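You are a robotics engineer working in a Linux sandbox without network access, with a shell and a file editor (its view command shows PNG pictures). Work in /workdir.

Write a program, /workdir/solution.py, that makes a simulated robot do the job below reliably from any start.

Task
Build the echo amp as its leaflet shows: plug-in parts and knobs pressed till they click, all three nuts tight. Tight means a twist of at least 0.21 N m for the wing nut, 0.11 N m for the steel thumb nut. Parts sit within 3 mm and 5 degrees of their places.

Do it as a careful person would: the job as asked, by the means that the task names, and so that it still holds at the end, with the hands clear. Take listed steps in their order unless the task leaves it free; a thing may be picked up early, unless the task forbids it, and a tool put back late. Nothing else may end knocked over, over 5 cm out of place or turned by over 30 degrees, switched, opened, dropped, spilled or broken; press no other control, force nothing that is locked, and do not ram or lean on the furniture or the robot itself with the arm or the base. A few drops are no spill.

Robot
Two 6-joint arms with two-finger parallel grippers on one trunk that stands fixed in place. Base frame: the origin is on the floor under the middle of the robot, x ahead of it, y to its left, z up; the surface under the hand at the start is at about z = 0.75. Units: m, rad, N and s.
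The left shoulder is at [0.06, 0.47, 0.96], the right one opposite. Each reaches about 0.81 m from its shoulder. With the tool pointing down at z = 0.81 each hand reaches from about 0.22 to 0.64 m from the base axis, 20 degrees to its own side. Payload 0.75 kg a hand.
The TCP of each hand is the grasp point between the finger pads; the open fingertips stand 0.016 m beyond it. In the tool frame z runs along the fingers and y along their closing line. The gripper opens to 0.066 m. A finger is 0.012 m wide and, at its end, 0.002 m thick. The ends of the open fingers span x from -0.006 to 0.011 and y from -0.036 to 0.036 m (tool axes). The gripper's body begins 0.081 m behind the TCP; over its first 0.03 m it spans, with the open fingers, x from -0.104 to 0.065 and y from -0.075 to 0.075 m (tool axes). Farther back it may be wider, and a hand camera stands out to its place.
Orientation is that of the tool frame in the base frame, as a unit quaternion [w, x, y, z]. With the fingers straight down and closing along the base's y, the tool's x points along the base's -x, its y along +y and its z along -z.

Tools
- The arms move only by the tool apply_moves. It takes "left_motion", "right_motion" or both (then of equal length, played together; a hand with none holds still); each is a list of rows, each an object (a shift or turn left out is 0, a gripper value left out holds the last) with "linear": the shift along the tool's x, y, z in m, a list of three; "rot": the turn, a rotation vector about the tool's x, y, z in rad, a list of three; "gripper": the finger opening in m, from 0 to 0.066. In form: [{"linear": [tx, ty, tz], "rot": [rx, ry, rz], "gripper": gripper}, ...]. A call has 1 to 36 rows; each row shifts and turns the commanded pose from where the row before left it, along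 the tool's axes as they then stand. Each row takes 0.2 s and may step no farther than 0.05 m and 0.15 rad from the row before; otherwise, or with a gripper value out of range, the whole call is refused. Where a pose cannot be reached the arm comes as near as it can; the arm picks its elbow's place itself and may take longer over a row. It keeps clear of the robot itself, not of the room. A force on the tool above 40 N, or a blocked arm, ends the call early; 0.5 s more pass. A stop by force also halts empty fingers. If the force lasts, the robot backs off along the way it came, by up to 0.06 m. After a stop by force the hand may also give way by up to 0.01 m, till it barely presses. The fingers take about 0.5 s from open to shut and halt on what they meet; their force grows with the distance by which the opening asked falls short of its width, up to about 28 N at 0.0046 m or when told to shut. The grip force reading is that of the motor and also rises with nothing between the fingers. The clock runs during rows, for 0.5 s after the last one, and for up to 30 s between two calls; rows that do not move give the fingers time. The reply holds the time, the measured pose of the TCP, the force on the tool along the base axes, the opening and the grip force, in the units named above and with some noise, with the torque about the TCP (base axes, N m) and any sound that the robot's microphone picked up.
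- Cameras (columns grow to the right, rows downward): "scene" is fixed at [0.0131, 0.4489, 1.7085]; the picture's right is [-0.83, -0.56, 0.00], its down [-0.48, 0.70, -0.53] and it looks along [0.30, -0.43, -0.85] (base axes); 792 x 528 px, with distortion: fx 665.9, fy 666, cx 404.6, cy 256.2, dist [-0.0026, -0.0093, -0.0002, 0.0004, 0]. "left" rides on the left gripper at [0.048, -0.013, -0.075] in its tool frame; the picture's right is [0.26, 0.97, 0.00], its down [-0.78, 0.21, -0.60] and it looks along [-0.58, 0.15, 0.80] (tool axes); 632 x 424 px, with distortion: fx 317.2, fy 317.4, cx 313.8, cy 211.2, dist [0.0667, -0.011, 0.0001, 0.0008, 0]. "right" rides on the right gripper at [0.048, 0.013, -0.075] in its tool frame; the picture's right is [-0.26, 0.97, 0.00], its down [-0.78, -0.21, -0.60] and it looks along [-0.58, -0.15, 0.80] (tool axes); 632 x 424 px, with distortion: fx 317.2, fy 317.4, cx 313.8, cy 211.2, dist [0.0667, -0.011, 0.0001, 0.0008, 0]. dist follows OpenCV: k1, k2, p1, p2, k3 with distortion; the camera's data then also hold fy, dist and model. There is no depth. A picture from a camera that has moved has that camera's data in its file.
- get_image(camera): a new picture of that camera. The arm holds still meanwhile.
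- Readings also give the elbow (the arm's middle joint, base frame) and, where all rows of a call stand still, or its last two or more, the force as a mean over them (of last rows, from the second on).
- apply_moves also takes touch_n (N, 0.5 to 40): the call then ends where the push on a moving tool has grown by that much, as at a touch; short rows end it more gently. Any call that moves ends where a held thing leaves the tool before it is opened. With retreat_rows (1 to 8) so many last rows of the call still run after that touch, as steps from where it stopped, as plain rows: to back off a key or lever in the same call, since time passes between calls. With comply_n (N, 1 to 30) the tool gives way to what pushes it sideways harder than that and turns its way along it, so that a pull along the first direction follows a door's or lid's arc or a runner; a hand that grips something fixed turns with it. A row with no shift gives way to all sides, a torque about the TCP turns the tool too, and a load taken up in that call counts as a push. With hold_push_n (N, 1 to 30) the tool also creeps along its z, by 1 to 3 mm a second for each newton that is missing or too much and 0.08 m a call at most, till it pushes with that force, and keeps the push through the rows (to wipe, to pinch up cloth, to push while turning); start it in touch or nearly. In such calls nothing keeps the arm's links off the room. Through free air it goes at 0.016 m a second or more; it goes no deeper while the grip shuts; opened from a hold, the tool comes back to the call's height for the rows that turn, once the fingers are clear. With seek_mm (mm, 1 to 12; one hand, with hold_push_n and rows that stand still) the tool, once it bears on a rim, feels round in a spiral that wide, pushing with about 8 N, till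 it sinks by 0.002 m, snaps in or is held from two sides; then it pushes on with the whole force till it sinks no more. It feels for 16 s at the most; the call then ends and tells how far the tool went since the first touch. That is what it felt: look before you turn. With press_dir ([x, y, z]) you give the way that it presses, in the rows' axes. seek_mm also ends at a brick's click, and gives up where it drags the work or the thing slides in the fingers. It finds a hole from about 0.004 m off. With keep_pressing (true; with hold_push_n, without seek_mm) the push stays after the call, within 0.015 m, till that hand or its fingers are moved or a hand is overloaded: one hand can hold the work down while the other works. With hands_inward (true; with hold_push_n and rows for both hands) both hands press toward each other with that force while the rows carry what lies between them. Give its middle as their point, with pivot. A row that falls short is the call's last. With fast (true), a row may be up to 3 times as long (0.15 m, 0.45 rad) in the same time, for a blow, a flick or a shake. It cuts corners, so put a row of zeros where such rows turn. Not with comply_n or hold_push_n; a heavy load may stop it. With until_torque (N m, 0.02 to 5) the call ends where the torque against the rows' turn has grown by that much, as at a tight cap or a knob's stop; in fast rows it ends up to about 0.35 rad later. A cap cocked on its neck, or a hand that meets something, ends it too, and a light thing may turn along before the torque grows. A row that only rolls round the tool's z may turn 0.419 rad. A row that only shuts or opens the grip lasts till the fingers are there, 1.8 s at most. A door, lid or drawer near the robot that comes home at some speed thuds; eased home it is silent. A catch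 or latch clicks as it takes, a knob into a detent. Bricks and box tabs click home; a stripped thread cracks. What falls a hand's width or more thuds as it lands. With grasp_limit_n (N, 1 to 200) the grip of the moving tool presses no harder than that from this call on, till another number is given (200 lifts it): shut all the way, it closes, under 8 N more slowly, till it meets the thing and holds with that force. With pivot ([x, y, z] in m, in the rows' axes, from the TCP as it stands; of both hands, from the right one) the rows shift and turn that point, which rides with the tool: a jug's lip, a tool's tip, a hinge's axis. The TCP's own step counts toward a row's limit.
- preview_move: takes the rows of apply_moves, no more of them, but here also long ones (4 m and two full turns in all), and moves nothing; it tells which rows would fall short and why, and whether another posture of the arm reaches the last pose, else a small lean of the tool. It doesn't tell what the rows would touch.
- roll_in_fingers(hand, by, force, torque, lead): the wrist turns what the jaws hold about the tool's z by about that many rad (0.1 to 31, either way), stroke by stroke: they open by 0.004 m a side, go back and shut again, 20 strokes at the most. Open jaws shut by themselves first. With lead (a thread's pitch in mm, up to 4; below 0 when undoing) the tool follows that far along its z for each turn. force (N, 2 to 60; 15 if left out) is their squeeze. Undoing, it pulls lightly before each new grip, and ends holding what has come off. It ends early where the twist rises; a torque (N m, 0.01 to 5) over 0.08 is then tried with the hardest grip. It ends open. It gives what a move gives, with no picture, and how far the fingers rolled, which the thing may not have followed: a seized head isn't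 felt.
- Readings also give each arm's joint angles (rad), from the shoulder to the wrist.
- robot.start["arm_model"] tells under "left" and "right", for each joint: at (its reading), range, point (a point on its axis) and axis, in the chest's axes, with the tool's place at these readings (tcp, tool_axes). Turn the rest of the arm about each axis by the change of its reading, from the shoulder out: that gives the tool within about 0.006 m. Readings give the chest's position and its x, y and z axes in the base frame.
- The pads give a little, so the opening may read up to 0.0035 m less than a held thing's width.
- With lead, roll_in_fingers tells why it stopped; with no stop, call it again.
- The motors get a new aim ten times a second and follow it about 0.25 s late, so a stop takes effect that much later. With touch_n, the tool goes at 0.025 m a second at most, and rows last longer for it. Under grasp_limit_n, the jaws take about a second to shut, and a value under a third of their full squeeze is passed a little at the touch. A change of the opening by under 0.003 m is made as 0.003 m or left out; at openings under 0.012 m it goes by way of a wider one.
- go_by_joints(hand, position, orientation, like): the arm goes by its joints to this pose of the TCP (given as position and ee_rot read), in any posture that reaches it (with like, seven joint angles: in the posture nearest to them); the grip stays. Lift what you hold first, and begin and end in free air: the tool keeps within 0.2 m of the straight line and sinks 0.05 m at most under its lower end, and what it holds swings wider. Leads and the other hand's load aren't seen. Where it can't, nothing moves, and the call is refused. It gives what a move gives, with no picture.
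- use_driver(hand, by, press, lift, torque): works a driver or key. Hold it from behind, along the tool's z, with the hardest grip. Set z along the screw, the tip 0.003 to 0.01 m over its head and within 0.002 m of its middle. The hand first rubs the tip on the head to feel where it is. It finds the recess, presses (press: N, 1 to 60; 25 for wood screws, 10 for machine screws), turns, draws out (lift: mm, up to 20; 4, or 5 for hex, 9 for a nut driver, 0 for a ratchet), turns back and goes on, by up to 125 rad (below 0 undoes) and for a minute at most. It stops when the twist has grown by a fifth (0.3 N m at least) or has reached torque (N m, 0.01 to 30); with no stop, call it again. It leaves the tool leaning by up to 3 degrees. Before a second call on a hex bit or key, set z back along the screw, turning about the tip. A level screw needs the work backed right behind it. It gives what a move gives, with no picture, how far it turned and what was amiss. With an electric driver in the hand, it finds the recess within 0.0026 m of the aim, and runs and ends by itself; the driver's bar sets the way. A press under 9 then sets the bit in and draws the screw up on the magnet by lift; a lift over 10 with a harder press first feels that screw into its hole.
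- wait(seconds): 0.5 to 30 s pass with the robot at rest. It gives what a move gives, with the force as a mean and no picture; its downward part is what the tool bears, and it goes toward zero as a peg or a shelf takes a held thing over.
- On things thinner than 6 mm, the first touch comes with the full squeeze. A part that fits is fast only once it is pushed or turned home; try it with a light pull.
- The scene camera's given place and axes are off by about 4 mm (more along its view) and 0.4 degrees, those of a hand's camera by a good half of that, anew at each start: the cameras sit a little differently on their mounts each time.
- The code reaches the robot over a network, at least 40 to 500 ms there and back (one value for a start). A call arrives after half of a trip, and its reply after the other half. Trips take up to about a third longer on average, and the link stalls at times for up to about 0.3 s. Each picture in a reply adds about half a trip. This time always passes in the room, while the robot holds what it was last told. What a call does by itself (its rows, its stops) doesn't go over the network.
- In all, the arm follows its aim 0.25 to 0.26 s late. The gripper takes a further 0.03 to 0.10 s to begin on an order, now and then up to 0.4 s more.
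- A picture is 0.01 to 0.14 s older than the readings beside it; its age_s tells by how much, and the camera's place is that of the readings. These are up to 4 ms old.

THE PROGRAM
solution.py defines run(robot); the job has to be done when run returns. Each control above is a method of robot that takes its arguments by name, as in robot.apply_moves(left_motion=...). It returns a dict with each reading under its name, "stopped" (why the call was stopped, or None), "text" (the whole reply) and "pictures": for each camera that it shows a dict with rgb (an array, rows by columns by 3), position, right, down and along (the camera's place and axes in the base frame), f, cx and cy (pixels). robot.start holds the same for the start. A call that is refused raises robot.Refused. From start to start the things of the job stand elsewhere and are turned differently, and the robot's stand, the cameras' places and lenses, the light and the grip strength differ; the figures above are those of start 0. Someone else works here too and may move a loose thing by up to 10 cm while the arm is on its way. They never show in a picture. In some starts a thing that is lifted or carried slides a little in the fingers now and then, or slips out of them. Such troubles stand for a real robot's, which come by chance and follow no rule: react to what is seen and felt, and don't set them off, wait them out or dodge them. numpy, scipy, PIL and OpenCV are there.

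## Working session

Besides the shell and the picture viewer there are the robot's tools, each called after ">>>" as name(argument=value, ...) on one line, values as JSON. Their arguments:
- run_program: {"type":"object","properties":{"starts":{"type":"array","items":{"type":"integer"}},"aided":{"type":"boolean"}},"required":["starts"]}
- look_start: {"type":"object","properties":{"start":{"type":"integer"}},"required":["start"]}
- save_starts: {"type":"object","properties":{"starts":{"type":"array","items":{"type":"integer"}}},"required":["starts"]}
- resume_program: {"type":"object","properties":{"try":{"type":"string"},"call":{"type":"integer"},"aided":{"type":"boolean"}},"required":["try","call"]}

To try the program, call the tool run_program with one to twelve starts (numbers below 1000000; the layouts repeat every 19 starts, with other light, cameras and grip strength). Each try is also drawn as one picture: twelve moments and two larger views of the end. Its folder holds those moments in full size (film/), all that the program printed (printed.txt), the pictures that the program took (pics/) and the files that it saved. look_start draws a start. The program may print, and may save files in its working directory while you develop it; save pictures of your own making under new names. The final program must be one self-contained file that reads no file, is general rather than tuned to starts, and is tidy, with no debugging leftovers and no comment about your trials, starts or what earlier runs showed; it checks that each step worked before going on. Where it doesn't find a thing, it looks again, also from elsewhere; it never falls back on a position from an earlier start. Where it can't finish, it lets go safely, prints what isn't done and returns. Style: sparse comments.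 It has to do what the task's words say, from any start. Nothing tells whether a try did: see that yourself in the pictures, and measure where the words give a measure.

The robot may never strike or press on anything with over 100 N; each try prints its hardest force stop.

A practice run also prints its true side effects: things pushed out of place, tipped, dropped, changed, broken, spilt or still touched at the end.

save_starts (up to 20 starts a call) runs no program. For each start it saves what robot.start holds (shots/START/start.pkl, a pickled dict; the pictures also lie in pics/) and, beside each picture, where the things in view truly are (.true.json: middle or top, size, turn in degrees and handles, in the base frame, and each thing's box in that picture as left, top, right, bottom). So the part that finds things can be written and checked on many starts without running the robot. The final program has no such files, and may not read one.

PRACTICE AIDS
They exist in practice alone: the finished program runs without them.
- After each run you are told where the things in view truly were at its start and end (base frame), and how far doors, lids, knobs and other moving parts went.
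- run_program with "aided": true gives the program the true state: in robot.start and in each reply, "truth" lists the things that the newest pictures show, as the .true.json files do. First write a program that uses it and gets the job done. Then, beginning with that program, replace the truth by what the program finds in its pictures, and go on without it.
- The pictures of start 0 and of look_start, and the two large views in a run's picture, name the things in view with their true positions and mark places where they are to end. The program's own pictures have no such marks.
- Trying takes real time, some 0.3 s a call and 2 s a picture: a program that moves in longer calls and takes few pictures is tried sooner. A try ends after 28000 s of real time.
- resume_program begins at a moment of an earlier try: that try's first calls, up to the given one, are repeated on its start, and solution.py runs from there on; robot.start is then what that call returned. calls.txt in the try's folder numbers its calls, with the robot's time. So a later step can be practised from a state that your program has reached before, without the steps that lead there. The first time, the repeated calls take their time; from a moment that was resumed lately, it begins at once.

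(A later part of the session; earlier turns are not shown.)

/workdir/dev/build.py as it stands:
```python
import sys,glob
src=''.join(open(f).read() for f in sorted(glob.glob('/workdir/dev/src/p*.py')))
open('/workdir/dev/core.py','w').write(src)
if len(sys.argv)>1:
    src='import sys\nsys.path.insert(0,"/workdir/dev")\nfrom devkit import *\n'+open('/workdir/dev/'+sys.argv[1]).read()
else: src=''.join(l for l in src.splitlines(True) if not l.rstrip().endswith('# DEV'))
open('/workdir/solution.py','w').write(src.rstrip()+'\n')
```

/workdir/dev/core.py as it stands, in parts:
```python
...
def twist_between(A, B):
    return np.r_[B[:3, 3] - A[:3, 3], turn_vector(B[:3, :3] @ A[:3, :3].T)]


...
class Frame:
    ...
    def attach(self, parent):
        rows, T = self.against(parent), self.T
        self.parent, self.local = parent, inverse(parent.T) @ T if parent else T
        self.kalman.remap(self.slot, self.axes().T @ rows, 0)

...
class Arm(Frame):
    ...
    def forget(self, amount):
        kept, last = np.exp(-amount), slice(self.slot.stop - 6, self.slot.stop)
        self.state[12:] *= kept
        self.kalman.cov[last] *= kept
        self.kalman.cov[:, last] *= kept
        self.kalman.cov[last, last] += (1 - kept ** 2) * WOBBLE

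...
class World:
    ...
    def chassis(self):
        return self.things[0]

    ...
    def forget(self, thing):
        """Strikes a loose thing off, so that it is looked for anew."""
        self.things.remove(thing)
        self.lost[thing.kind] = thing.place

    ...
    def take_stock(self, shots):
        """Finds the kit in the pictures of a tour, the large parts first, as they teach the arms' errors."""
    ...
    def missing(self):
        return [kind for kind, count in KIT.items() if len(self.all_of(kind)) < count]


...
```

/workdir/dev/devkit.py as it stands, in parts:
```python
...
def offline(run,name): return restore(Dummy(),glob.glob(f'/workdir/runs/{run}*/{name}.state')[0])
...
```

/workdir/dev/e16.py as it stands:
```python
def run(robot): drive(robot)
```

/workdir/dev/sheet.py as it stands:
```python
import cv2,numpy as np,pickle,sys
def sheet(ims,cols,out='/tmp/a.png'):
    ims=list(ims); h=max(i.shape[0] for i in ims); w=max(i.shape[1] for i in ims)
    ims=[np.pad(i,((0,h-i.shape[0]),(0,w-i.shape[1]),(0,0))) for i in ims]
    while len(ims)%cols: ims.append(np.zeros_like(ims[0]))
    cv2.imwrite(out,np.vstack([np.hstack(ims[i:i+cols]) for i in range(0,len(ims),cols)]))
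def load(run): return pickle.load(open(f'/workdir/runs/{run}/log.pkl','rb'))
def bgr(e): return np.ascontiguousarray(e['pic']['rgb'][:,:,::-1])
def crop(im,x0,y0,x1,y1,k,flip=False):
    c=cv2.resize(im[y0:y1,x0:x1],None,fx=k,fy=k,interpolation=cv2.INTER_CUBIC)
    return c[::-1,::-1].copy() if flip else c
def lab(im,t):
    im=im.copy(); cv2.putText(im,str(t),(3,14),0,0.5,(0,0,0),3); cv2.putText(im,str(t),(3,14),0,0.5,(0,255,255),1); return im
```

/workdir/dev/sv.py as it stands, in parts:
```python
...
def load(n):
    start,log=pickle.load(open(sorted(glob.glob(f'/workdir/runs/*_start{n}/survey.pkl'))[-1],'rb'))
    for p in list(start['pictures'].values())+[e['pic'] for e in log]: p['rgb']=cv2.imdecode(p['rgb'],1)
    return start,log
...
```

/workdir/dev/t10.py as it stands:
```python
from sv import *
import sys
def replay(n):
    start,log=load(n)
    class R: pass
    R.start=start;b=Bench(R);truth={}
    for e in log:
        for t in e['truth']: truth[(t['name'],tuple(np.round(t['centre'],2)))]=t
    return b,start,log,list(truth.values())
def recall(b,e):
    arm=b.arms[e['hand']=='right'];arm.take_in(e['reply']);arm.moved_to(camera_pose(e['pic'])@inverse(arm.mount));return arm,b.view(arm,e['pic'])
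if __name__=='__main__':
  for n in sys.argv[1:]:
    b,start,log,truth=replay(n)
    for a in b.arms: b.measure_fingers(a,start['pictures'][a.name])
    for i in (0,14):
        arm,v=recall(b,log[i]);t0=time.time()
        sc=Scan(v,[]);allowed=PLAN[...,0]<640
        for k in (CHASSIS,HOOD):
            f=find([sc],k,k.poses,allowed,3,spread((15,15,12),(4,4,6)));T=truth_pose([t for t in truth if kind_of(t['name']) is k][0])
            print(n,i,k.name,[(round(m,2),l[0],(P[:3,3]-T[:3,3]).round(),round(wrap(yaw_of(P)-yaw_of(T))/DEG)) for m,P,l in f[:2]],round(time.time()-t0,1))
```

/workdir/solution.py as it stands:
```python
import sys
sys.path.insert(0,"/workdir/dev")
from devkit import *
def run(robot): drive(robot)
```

```bash
cd /workdir/dev; ls ../runs/055_start71/ | tr '\n' ' '; grep -n "SAVED f\|FAIL\|Setback" ../runs/055_start71/log.txt; cat t18.py; cat sv.py; for s in 60 61 62 63 64 66 69 73 75; do echo $s $(ls ../runs/055_start$s | grep "tour\|^f[0-9]" | tr '\n' ' '); done
```

```text
calls.txt f1.state f2.state f3.state f4.state f5.state f6.state f7.state film film.png joints.log log.txt pics printed.txt s10_0.state s11_0.state s11_1.state s11_2.state s12_2.state s13_2.state s14_2.state s15_2.state s15_3.state s15_4.state s1_0.state s2_0.state s3_0.state s4_0.state s5_0.state s6_0.state s7_0.state s8_0.state s9_0.state solution.py tour1.pkl tour2.pkl tour3.pkl tour4.pkl tour5.pkl views 257:FAIL Failed('the grip missed the heat sink') take:1870 < lift:2049 < fetch:2061 < insert:2123 < fill:2304 < work:2336
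258:SAVED f1 call 801 t 992.5
259:Setback: the grip missed the heat sink.
285:FAIL Failed('the grip missed the heat sink') take:1870 < lift:2049 < fetch:2061 < insert:2123 < fill:2304 < work:2336
286:SAVED f2 call 917 t 1156.2
287:Setback: the grip missed the heat sink.
402:FAIL Failed('the thumb nut is not in its place') give_up:1516 < screw:2187 < fill:2306 < work:2336
403:SAVED f3 call 1303 t 1640.9
404:Setback: the thumb nut is not in its place.
415:FAIL Failed('the amp is not where it was') enter:2086 < insert:2125 < fill:2304 < work:2336
416:SAVED f4 call 1388 t 1761.3
417:Setback: the amp is not where it was.
425:FAIL Failed('no way to bring the thumb nut to its place') plan:2009 < lift:2043 < fetch:2061 < insert:2123 < fill:2304 < work:2336
426:SAVED f5 call 1460 t 1870.4
427:Setback: no way to bring the thumb nut to its place.
429:FAIL Failed('no free way for the arm') route:1254 < steer:1800 < travel:1790 < survey:2233 < work:2329
430:SAVED f6 call 1476 t 1890.5
431:Setback: no free way for the arm.
433:FAIL Failed('no free way for the arm') route:1254 < steer:1800 < travel:1790 < survey:2233 < work:2329
434:SAVED f7 call 1496 t 1918.3
from t11 import *
from sheet import sheet,lab
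def draw(b,room=None,extra=()):
    m=(room or b.room()).maps[0];im=np.full(m.shape+(3,),255,np.uint8);im[m<750]=170
    k=m>750;im[k]=cv2.applyColorMap(np.clip((m[k]-750)*2.5+20,0,255).astype(np.uint8),cv2.COLORMAP_JET)[:,0]
    for pts in extra: cv2.polylines(im,[(pts[:,:2]-Room.CORNER)[:,::-1].round().astype(np.int32)],True,(0,0,0),2)
    return cv2.resize(im[100:700,150:1600][::-1,::-1],None,fx=.4,fy=.4,interpolation=cv2.INTER_AREA)
def dump(b,f):
    for t in b.things: t.fit=None
    with open(f,'wb') as f: p=P(f);p.robot=b.robot;p.dump(b)
if __name__=='__main__':
  for n in sys.argv[1:]:
    b,shots,truth=prep(n);t0=time.time();b.take_stock(shots)
    print('\n  ',n,chk(b,truth,[CHASSIS,*KIT]),len(b.things),round(time.time()-t0));dump(b,f'/tmp/all{n}.state')
from devkit import *
from sheet import sheet,lab
def load(n):
    start,log=pickle.load(open(sorted(glob.glob(f'/workdir/runs/*_start{n}/survey.pkl'))[-1],'rb'))
    for p in list(start['pictures'].values())+[e['pic'] for e in log]: p['rgb']=cv2.imdecode(p['rgb'],1)
    return start,log
if __name__=='__main__':
    import sys
    start,log=load(sys.argv[1])
    sheet([lab(cv2.resize(e['pic']['rgb'][:,:,::-1],None,fx=.45,fy=.45,interpolation=cv2.INTER_AREA),i) for i,e in enumerate(log)],6)
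    seen={}
    for e in log:
        for t in e['truth']: seen[(t['name'],tuple(t['centre']))]=t
    for t in seen.values():
        if not kind_of(t['name']): print({k:v for k,v in t.items() if k!='box'})
60 tour1.pkl
61 f1.state tour1.pkl tour2.pkl
62 f1.state f2.state tour1.pkl tour2.pkl tour3.pkl tour4.pkl
63 f1.state f2.state tour1.pkl tour2.pkl tour3.pkl
64 tour1.pkl
66 f1.state tour1.pkl tour2.pkl
69 f1.state tour1.pkl tour2.pkl
73 tour1.pkl
75 f1.state tour1.pkl tour2.pkl
```

```bash
cd /workdir/dev; cat t11.py; cat > t30.py <<'EOF'
# offline re-survey: RUN state tour
from t11 import *
def tour(run,k):
    start,log=pickle.load(open(glob.glob(f'/workdir/runs/{run}*/tour{k}.pkl')[0],'rb'))
    for e in log: e['pic']['rgb']=cv2.imdecode(e['pic']['rgb'],1)
    return log
for spec in sys.argv[1:]:
    run,state,k=spec.split(':');b=offline(run,state);log=tour(run,k)
    for arm in b.arms:
        t=arm.held
        if t and t.mounted: t.attach(b.chassis)
        elif t: b.forget(t)
        arm.held=None;arm.load=0
    shots=[([a for a in b.arms if a.name==e['hand']][0],e['reply'],e['pic']) for e in log]
    T=b.chassis.T;t0=time.time();print('==',spec);b.take_stock(shots)
    print('\n  moved',twist_between(T,b.chassis.T).round(2),'missing',[k.name for k in b.missing()],round(time.time()-t0))
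EOF
(python3 t30.py 055_start71:f3:4 055_start71:f1:2 055_start62:f1:3 055_start63:f1:2 > /tmp/o1 2>&1 &  python3 t30.py 055_start61:f1:2 055_start66:f1:2 055_start69:f1:2 055_start75:f1:2 055_start63:f2:3 > /tmp/o2 2>&1; wait); cat /tmp/o1 /tmp/o2
```

```text
from t10 import *
import contextlib
def chk(b,truth,kinds):
    out=''
    for k in kinds:
        ts=[t for t in truth if kind_of(t['name']) is k];got=b.all_of(k)
        for t in ts:
            T=truth_pose(t);g=min(got,key=lambda g:norm(g.middle-apply(T,k.shape.middle)),default=None)
            if g is None: out+=f' {k.name[:5]} MISSING';continue
            d=g.middle-apply(T,k.shape.middle);per=2*np.pi/len(k.turns) if t['tilt']<45 else np.pi
            dy=wrap(yaw_of(g.T)-yaw_of(T),per)/DEG if per>1 else 0
            bad=norm(d)>6 or abs(dy)>6 or abs(tilt_of(g.T)/DEG-t['tilt'])>10
            if norm(d)>15 or abs(dy)>5 or abs(tilt_of(g.T)/DEG-t['tilt'])>10: out+=f' {k.name[:5]}{d.round()}{dy:.0f}/{tilt_of(g.T)/DEG-t["tilt"]:.0f}'
    return out
def prep(n):
    b,start,log,truth=replay(n)
    for a in b.arms: b.measure_fingers(a,start['pictures'][a.name])
    shots=[(b.arms[e['hand']=='right'],e['reply'],e['pic']) for e in log]
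    return b,shots,truth
if __name__=='__main__':
  for n in sys.argv[1:]:
    b,shots,truth=prep(n);t0=time.time()
    b.anchor(shots)
    allowed=PLAN[...,0]<660
    for k in (HOOD,MAIN,TONE):
        b.discover(shots,b.scans(shots),k,1,allowed)
    print(n,chk(b,truth,(CHASSIS,HOOD,MAIN,TONE)),round(time.time()-t0))
    for t in b.things: t.fit=None
    class Rb: calls=0
    for a in b.arms: a.robot=b.robot
    with open(f'/tmp/big{n}.state','wb') as f: p=P(f);p.robot=b.robot;p.dump(b)
== 055_start71:f3:4
   unconfirmed thumb nut [False, False, False, False]
|thum 0.82 0.79 0.76 0.46 0.45 0.45 0.44|thum 0.82 0.79 0.76 0.46 0.45 0.45 0.44
  moved [-16.56   6.89  -0.02   0.     0.     0.13] missing [] 28
== 055_start71:f1:2
   unconfirmed heat sink [False]
|heat 0.90 0.85 0.85 0.79 0.67 0.60 0.57|heat 0.90 0.85 0.85 0.79 0.67 0.60 0.57
  moved [-0.38 -0.91 -0.12 -0.   -0.   -0.  ] missing [] 85
== 055_start62:f1:3
   unconfirmed main board [False, False, False, False]
|main 1.33* 0.41 0.06
  moved [-0.55  0.06 -0.21 -0.   -0.    0.  ] missing [] 14
== 055_start63:f1:2
|knob 1.54* 0.75 0.70 0.70 0.65 0.47
  moved [ 0.11 -0.12 -0.01 -0.   -0.   -0.  ] missing [] 21
== 055_start61:f1:2
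|clam 1.68* 0.67 0.64 0.20
  moved [ 0.56  0.19  0.17 -0.    0.    0.  ] missing [] 12
== 055_start66:f1:2
|rela 1.57* 0.20 0.19
  moved [-1.19 -0.8  -0.14 -0.   -0.    0.  ] missing [] 14
== 055_start69:f1:2
   unconfirmed capacitor [False, False, False, False]
|tone 1.28* 0.84 0.76 0.49 0.47 0.15|capa 1.28* 0.58 0.52 0.42 0.39
  moved [ 0.    0.35 -0.09  0.    0.    0.  ] missing [] 45
== 055_start75:f1:2
|ring 1.43* 0.09
  moved [ 0.1   0.14 -0.05 -0.    0.   -0.  ] missing [] 8
== 055_start63:f2:3
|capa 1.41* 0.70 0.60 0.49 0.39
  moved [ 0.28 -0.53 -0.07  0.   -0.    0.  ] missing [] 18
```

```bash
cd /workdir/dev; sed -e 's/T=b.chassis.T;t0/T=b.chassis.T;b.chassis.local=nudged(T,np.array([35,-45,0,0,0,0.25]));t0/' t30.py > t31.py
(python3 t31.py 055_start71:f3:4 055_start63:f1:2 055_start62:f1:3 > /tmp/o1 2>&1 &  python3 t31.py 055_start61:f1:2 055_start66:f1:2 055_start69:f1:2 055_start63:f2:3 > /tmp/o2 2>&1; wait); cat /tmp/o1 /tmp/o2
```

```text
== 055_start71:f3:4
   unconfirmed hood [False, False, False]
   unconfirmed thumb nut [False, False, False, False]
|thum 0.82 0.78 0.74 0.52 0.47 0.45 0.44|thum 0.82 0.78 0.74 0.52 0.47 0.45 0.44
  moved [-16.74   7.11  -0.35   0.     0.     0.13] missing [] 34
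== 055_start63:f1:2
   unconfirmed chassis [False, False, False, False]
|hood 1.47* 0.27 0.21|main 1.28* 0.21 0.17|tone 1.19* 0.15|ring 1.42* 0.11 0.07|heat 1.47* 0.95 0.75|clam 1.73* 0.74 0.38|blue 1.07* 0.37 0.34|red  1.13* 0.35 0.34|rela 1.55* 0.42 0.39|capa 1.38* 1.31* 0.56 0.42|fuse 1.53*|knob 1.56* 1.54* 1.45* 1.37* 0.80 0.77 0.68 0.65 0.63 0.62 0.62 0.52 0.50 0.48 0.48 0.48 0.48 0.47|wing 1.34* 0.94 0.79|thum 1.45* 1.27* 0.70 0.65
  moved [ 0.14 -0.01 -0.1  -0.    0.    0.  ] missing [] 126
== 055_start62:f1:3
   unconfirmed chassis [False, False, False, False]
   unconfirmed main board [False, False, False, False]
|main 1.33* 0.41 0.06
  moved [-0.66 -0.   -0.46  0.   -0.    0.  ] missing [] 28
== 055_start61:f1:2
   unconfirmed chassis [False, False, False]
|clam 1.68* 0.72 0.66 0.21
  moved [ 0.66  0.2   0.13 -0.   -0.    0.  ] missing [] 21
== 055_start66:f1:2
   unconfirmed main board [False, False, False, False]
|rela 1.57* 0.20 0.20
  moved [-1.31 -0.94  0.2   0.   -0.    0.  ] missing [] 21
== 055_start69:f1:2
   unconfirmed chassis [False, False, False, False]
   unconfirmed capacitor [False, False, False, False]
|tone 1.28* 0.84 0.84 0.83 0.49 0.15|capa 1.28* 0.58 0.52 0.42 0.39
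  moved [ 0.    0.4  -0.18  0.    0.    0.  ] missing [] 58
== 055_start63:f2:3
   unconfirmed main board [False, False, False, False]
|capa 1.41* 0.70 0.60 0.48 0.38
  moved [ 0.44 -0.38  0.26  0.    0.   -0.01] missing [] 24
```

```bash
cd /workdir/dev; python3 build.py && wc /workdir/solution.py && sed -n 1,60p /workdir/solution.py && python3 -m pyflakes /workdir/solution.py; grep -n "DEV" /workdir/solution.py | head
```

```text
  2374  14005 111722 /workdir/solution.py
"""Builds the echo amp. Lengths are in mm, angles in rad, poses are 4 x 4 matrices."""
import itertools
from collections import namedtuple
from contextlib import suppress
from operator import itemgetter

import cv2
import numpy as np
from scipy.linalg import block_diag
from scipy.spatial import ConvexHull
from scipy.spatial.transform import Rotation

DEG = np.pi / 180
X, Y, Z = 0, 1, 2
UP = np.array([0.0, 0.0, 1.0])
TABLE_Z, TABLE_EDGE = 750.0, 265.0
HANDS = ("left", "right")
first = itemgetter(0)


class Failed(Exception):
    """A step did not work out."""


class Stopped(Failed):
    """The robot ended a move early."""


class Overloaded(Stopped):
    """The robot ended a move at its force limit."""


# ---------------------------------------------------------------- geometry

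def norm(v):
    return np.sqrt((np.asarray(v, float) ** 2).sum(-1))


def unit(v):
    v = np.asarray(v, float)
    return v / np.maximum(norm(v), 1e-12)[..., None]


def wrap(angle, period=2 * np.pi):
    return (angle + period / 2) % period - period / 2


def turn(vector):
    return cv2.Rodrigues(np.asarray(vector, float))[0]


def turn_vector(R):
    return Rotation.from_matrix(R).as_rotvec()


def about(axis, angle):
    angle = np.asarray(angle, float)
    i, j = (axis + 1) % 3, (axis + 2) % 3
    R = np.zeros(angle.shape + (3, 3))
    R[..., axis, axis] = 1
python3.13: No module named pyflakes
```

>>> run_program(starts=[90,101])

```text
start 90: the program ran to its end; ended at 2790 s after 1928 calls; force stops 0; side effects: none; picture: runs/056_start90/film.png
truly, at the start (base frame, m): amplifier chassis middle [0.418, 0.112, 0.786], turned 174.0 degrees; ring transformer middle [0.398, 0.256, 0.763], turned 147.0 degrees; clamp disc middle [0.379, 0.435, 0.754], turned -127.0 degrees; main board middle [0.573, -0.077, 0.764], turned -85.0 degrees; tone board middle [0.578, -0.334, 0.772], turned 173.0 degrees; amplifier hood middle [0.53, 0.376, 0.795], turned -93.0 degrees; wing nut middle [0.327, 0.318, 0.757], turned 43.0 degrees; capacitor middle [0.495, -0.197, 0.758], turned -7.0 degrees; capacitor middle [0.334, -0.04, 0.758], turned -130.0 degrees; heat sink middle [0.583, -0.2, 0.757], turned 21.0 degrees; relay middle [0.561, 0.103, 0.758], turned -9.0 degrees; blue player module middle [0.418, -0.043, 0.769], turned -87.0 degrees; red radio module middle [0.42, -0.088, 0.769], turned -87.0 degrees; flat fuse middle [0.455, -0.276, 0.753], turned 99.0 degrees; steel thumb nut middle [0.557, 0.05, 0.755], turned 179.0 degrees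; steel thumb nut middle [0.442, -0.338, 0.755], turned 119.0 degrees
truly, at the end (base frame, m): amplifier chassis middle [0.384, 0.134, 0.786], turned -176.0 degrees; amplifier hood middle [0.385, 0.133, 0.802], turned -176.0 degrees; steel thumb nut middle [0.295, 0.144, 0.816], turned 21.0 degrees; steel thumb nut middle [0.471, 0.156, 0.816], turned -110.0 degrees; amplifier knob middle [0.362, 0.179, 0.821], turned 46.0 degrees; amplifier knob middle [0.438, 0.184, 0.821], turned -144.0 degrees; amplifier knob middle [0.4, 0.181, 0.821], turned 9.0 degrees; amplifier knob middle [0.324, 0.176, 0.821], turned -84.0 degrees; wide white plug middle [0.342, -0.522, 0.754], turned -90.0 degrees; short white lead middle [0.363, -0.435, 0.752]; narrow white plug middle [0.384, -0.521, 0.753], turned 93.0 degrees; wide white plug middle [0.424, -0.522, 0.754], turned -90.0 degrees; short white lead middle [0.445, -0.435, 0.752]; narrow white plug middle [0.466, -0.521, 0.753], turned 93.0 degrees; wide white plug middle [0.506, -0.522, 0.754], turned -90.0 degrees; short white lead middle [0.527, -0.435, 0.752]
Setback: the amp is not where it was.
The amp is built.

start 101: the program ran to its end; ended at 2164 s after 1714 calls; force stops 0; side effects: none; picture: runs/056_start101/film.png
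truly, at the start (base frame, m): amplifier chassis middle [0.504, -0.016, 0.786], turned -99.0 degrees; ring transformer middle [0.36, 0.205, 0.763], turned -21.0 degrees; clamp disc middle [0.489, 0.401, 0.754], turned -152.0 degrees; main board middle [0.556, -0.227, 0.764], turned -94.0 degrees; tone board middle [0.369, -0.484, 0.775], turned 94.0 degrees; amplifier hood middle [0.533, 0.239, 0.795], turned -91.0 degrees; wing nut middle [0.417, 0.334, 0.757], turned 25.0 degrees; capacitor middle [0.552, -0.429, 0.758], turned -139.0 degrees; capacitor middle [0.498, -0.348, 0.758], turned -6.0 degrees; heat sink middle [0.677, -0.468, 0.757], turned -121.0 degrees; relay middle [0.435, -0.444, 0.758], turned -157.0 degrees; blue player module middle [0.366, -0.234, 0.769], turned -64.0 degrees; red radio module middle [0.386, -0.275, 0.769], turned -64.0 degrees; flat fuse middle [0.33, -0.405, 0.753], turned -6.0 degrees; steel thumb nut middle [0.488, -0.172, 0.755], turned 86.0 degrees; steel thumb nut middle [0.386, -0.369, 0.755], turned -94.0 degrees
truly, at the end (base frame, m): amplifier chassis middle [0.361, 0.01, 0.786], turned -96.0 degrees; amplifier hood middle [0.36, 0.01, 0.802], turned -96.0 degrees; steel thumb nut middle [0.354, 0.099, 0.816], turned 48.0 degrees; steel thumb nut middle [0.335, -0.076, 0.816], turned 118.0 degrees; amplifier knob middle [0.321, 0.071, 0.821], turned -122.0 degrees; amplifier knob middle [0.317, 0.033, 0.821], turned -66.0 degrees; amplifier knob middle [0.313, -0.005, 0.821], turned 28.0 degrees; amplifier knob middle [0.309, -0.043, 0.821], turned 21.0 degrees; short white lead middle [0.363, -0.585, 0.752]; short white lead middle [0.445, -0.585, 0.752]; wide white plug middle [0.342, -0.672, 0.754], turned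 -90.0 degrees; narrow white plug middle [0.384, -0.671, 0.753], turned 92.0 degrees; wide white plug middle [0.424, -0.672, 0.754], turned -90.0 degrees; module holder middle [0.381, -0.277, 0.754], turned -63.0 degrees; short white lead middle [0.527, -0.585, 0.752]; narrow white plug middle [0.466, -0.671, 0.753], turned 93.0 degrees
Setback: the thumb nut is not where it was.
The amp is built.
```

View /workdir/runs/056_start90/film.png

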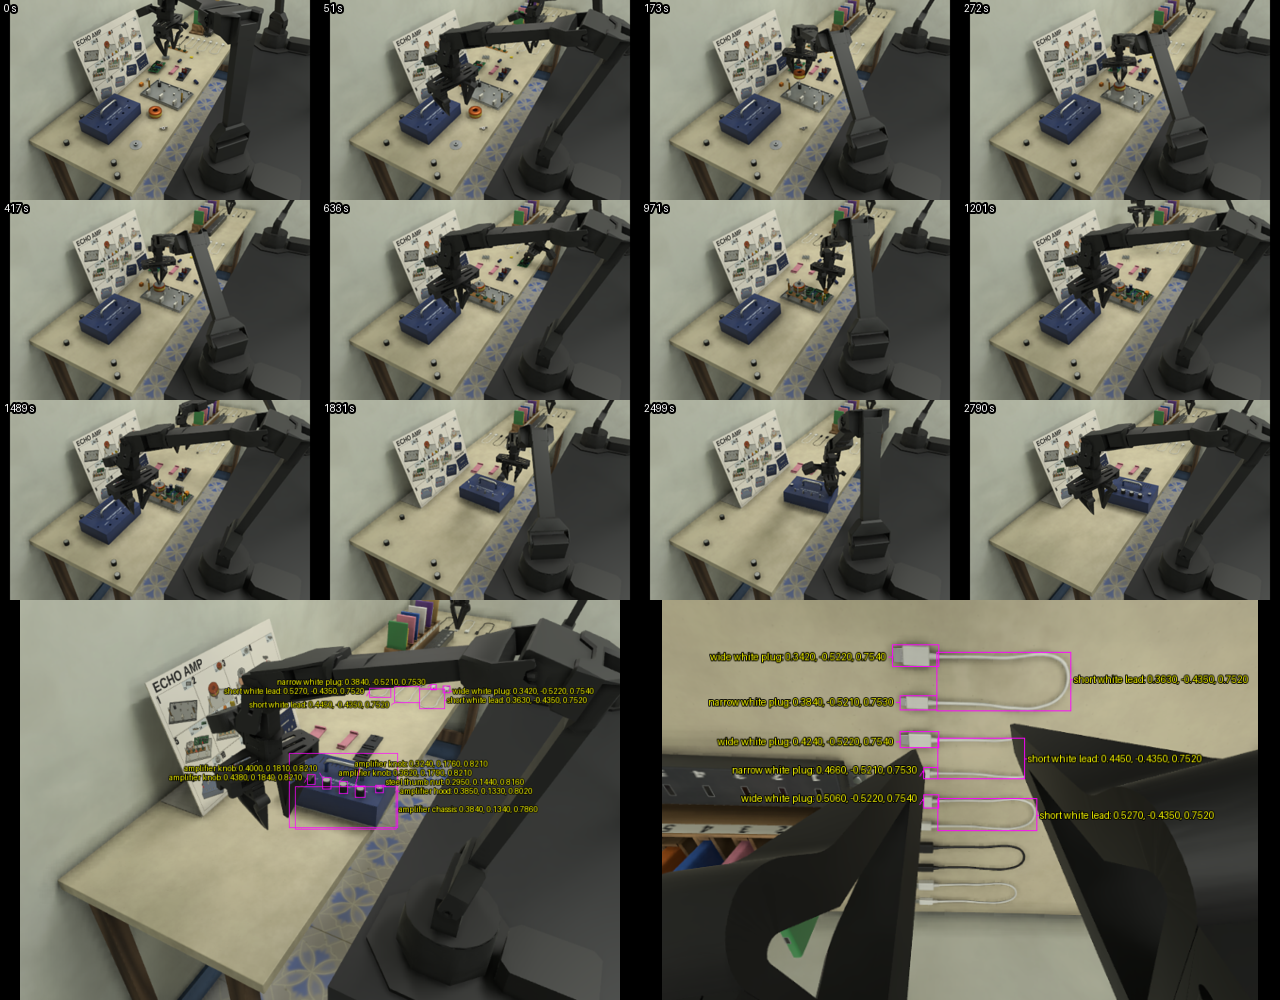

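```bash
cp /workdir/solution.py /workdir/dev/fallback_056.py; cd /workdir/runs/056_start90; ls | head; ls pics | wc -l; sed -n 1,12p calls.txt | cut -c1-220; cat printed.txt | head; du -sh /workdir/runs; df -h /workdir | tail -1
```

```text
calls.txt
film
film.png
pics
printed.txt
solution.py
742
1 3.0 s apply_moves
2 4.7 s apply_moves
3 5.0 s get_image
4 7.2 s apply_moves
5 7.4 s get_image
6 9.8 s apply_moves
7 10.1 s get_image
8 12.3 s apply_moves
9 12.6 s get_image
10 15.0 s apply_moves
11 15.3 s get_image
12 17.3 s apply_moves
Setback: the amp is not where it was.
The amp is built.
17G	/workdir/runs
/dev/vda        252G   19G   64G  23% /
```

```bash
cd /workdir/dev; python3 build.py e16.py; cat fl.sh
```

```text
# fl.sh RUN n_before [which]
grep -v 'SAVED s' /workdir/runs/$1/log.txt | grep -B$2 -A${4:-1} -m${3:-9} '^FAIL' | cut -c1-${W:-190}
```

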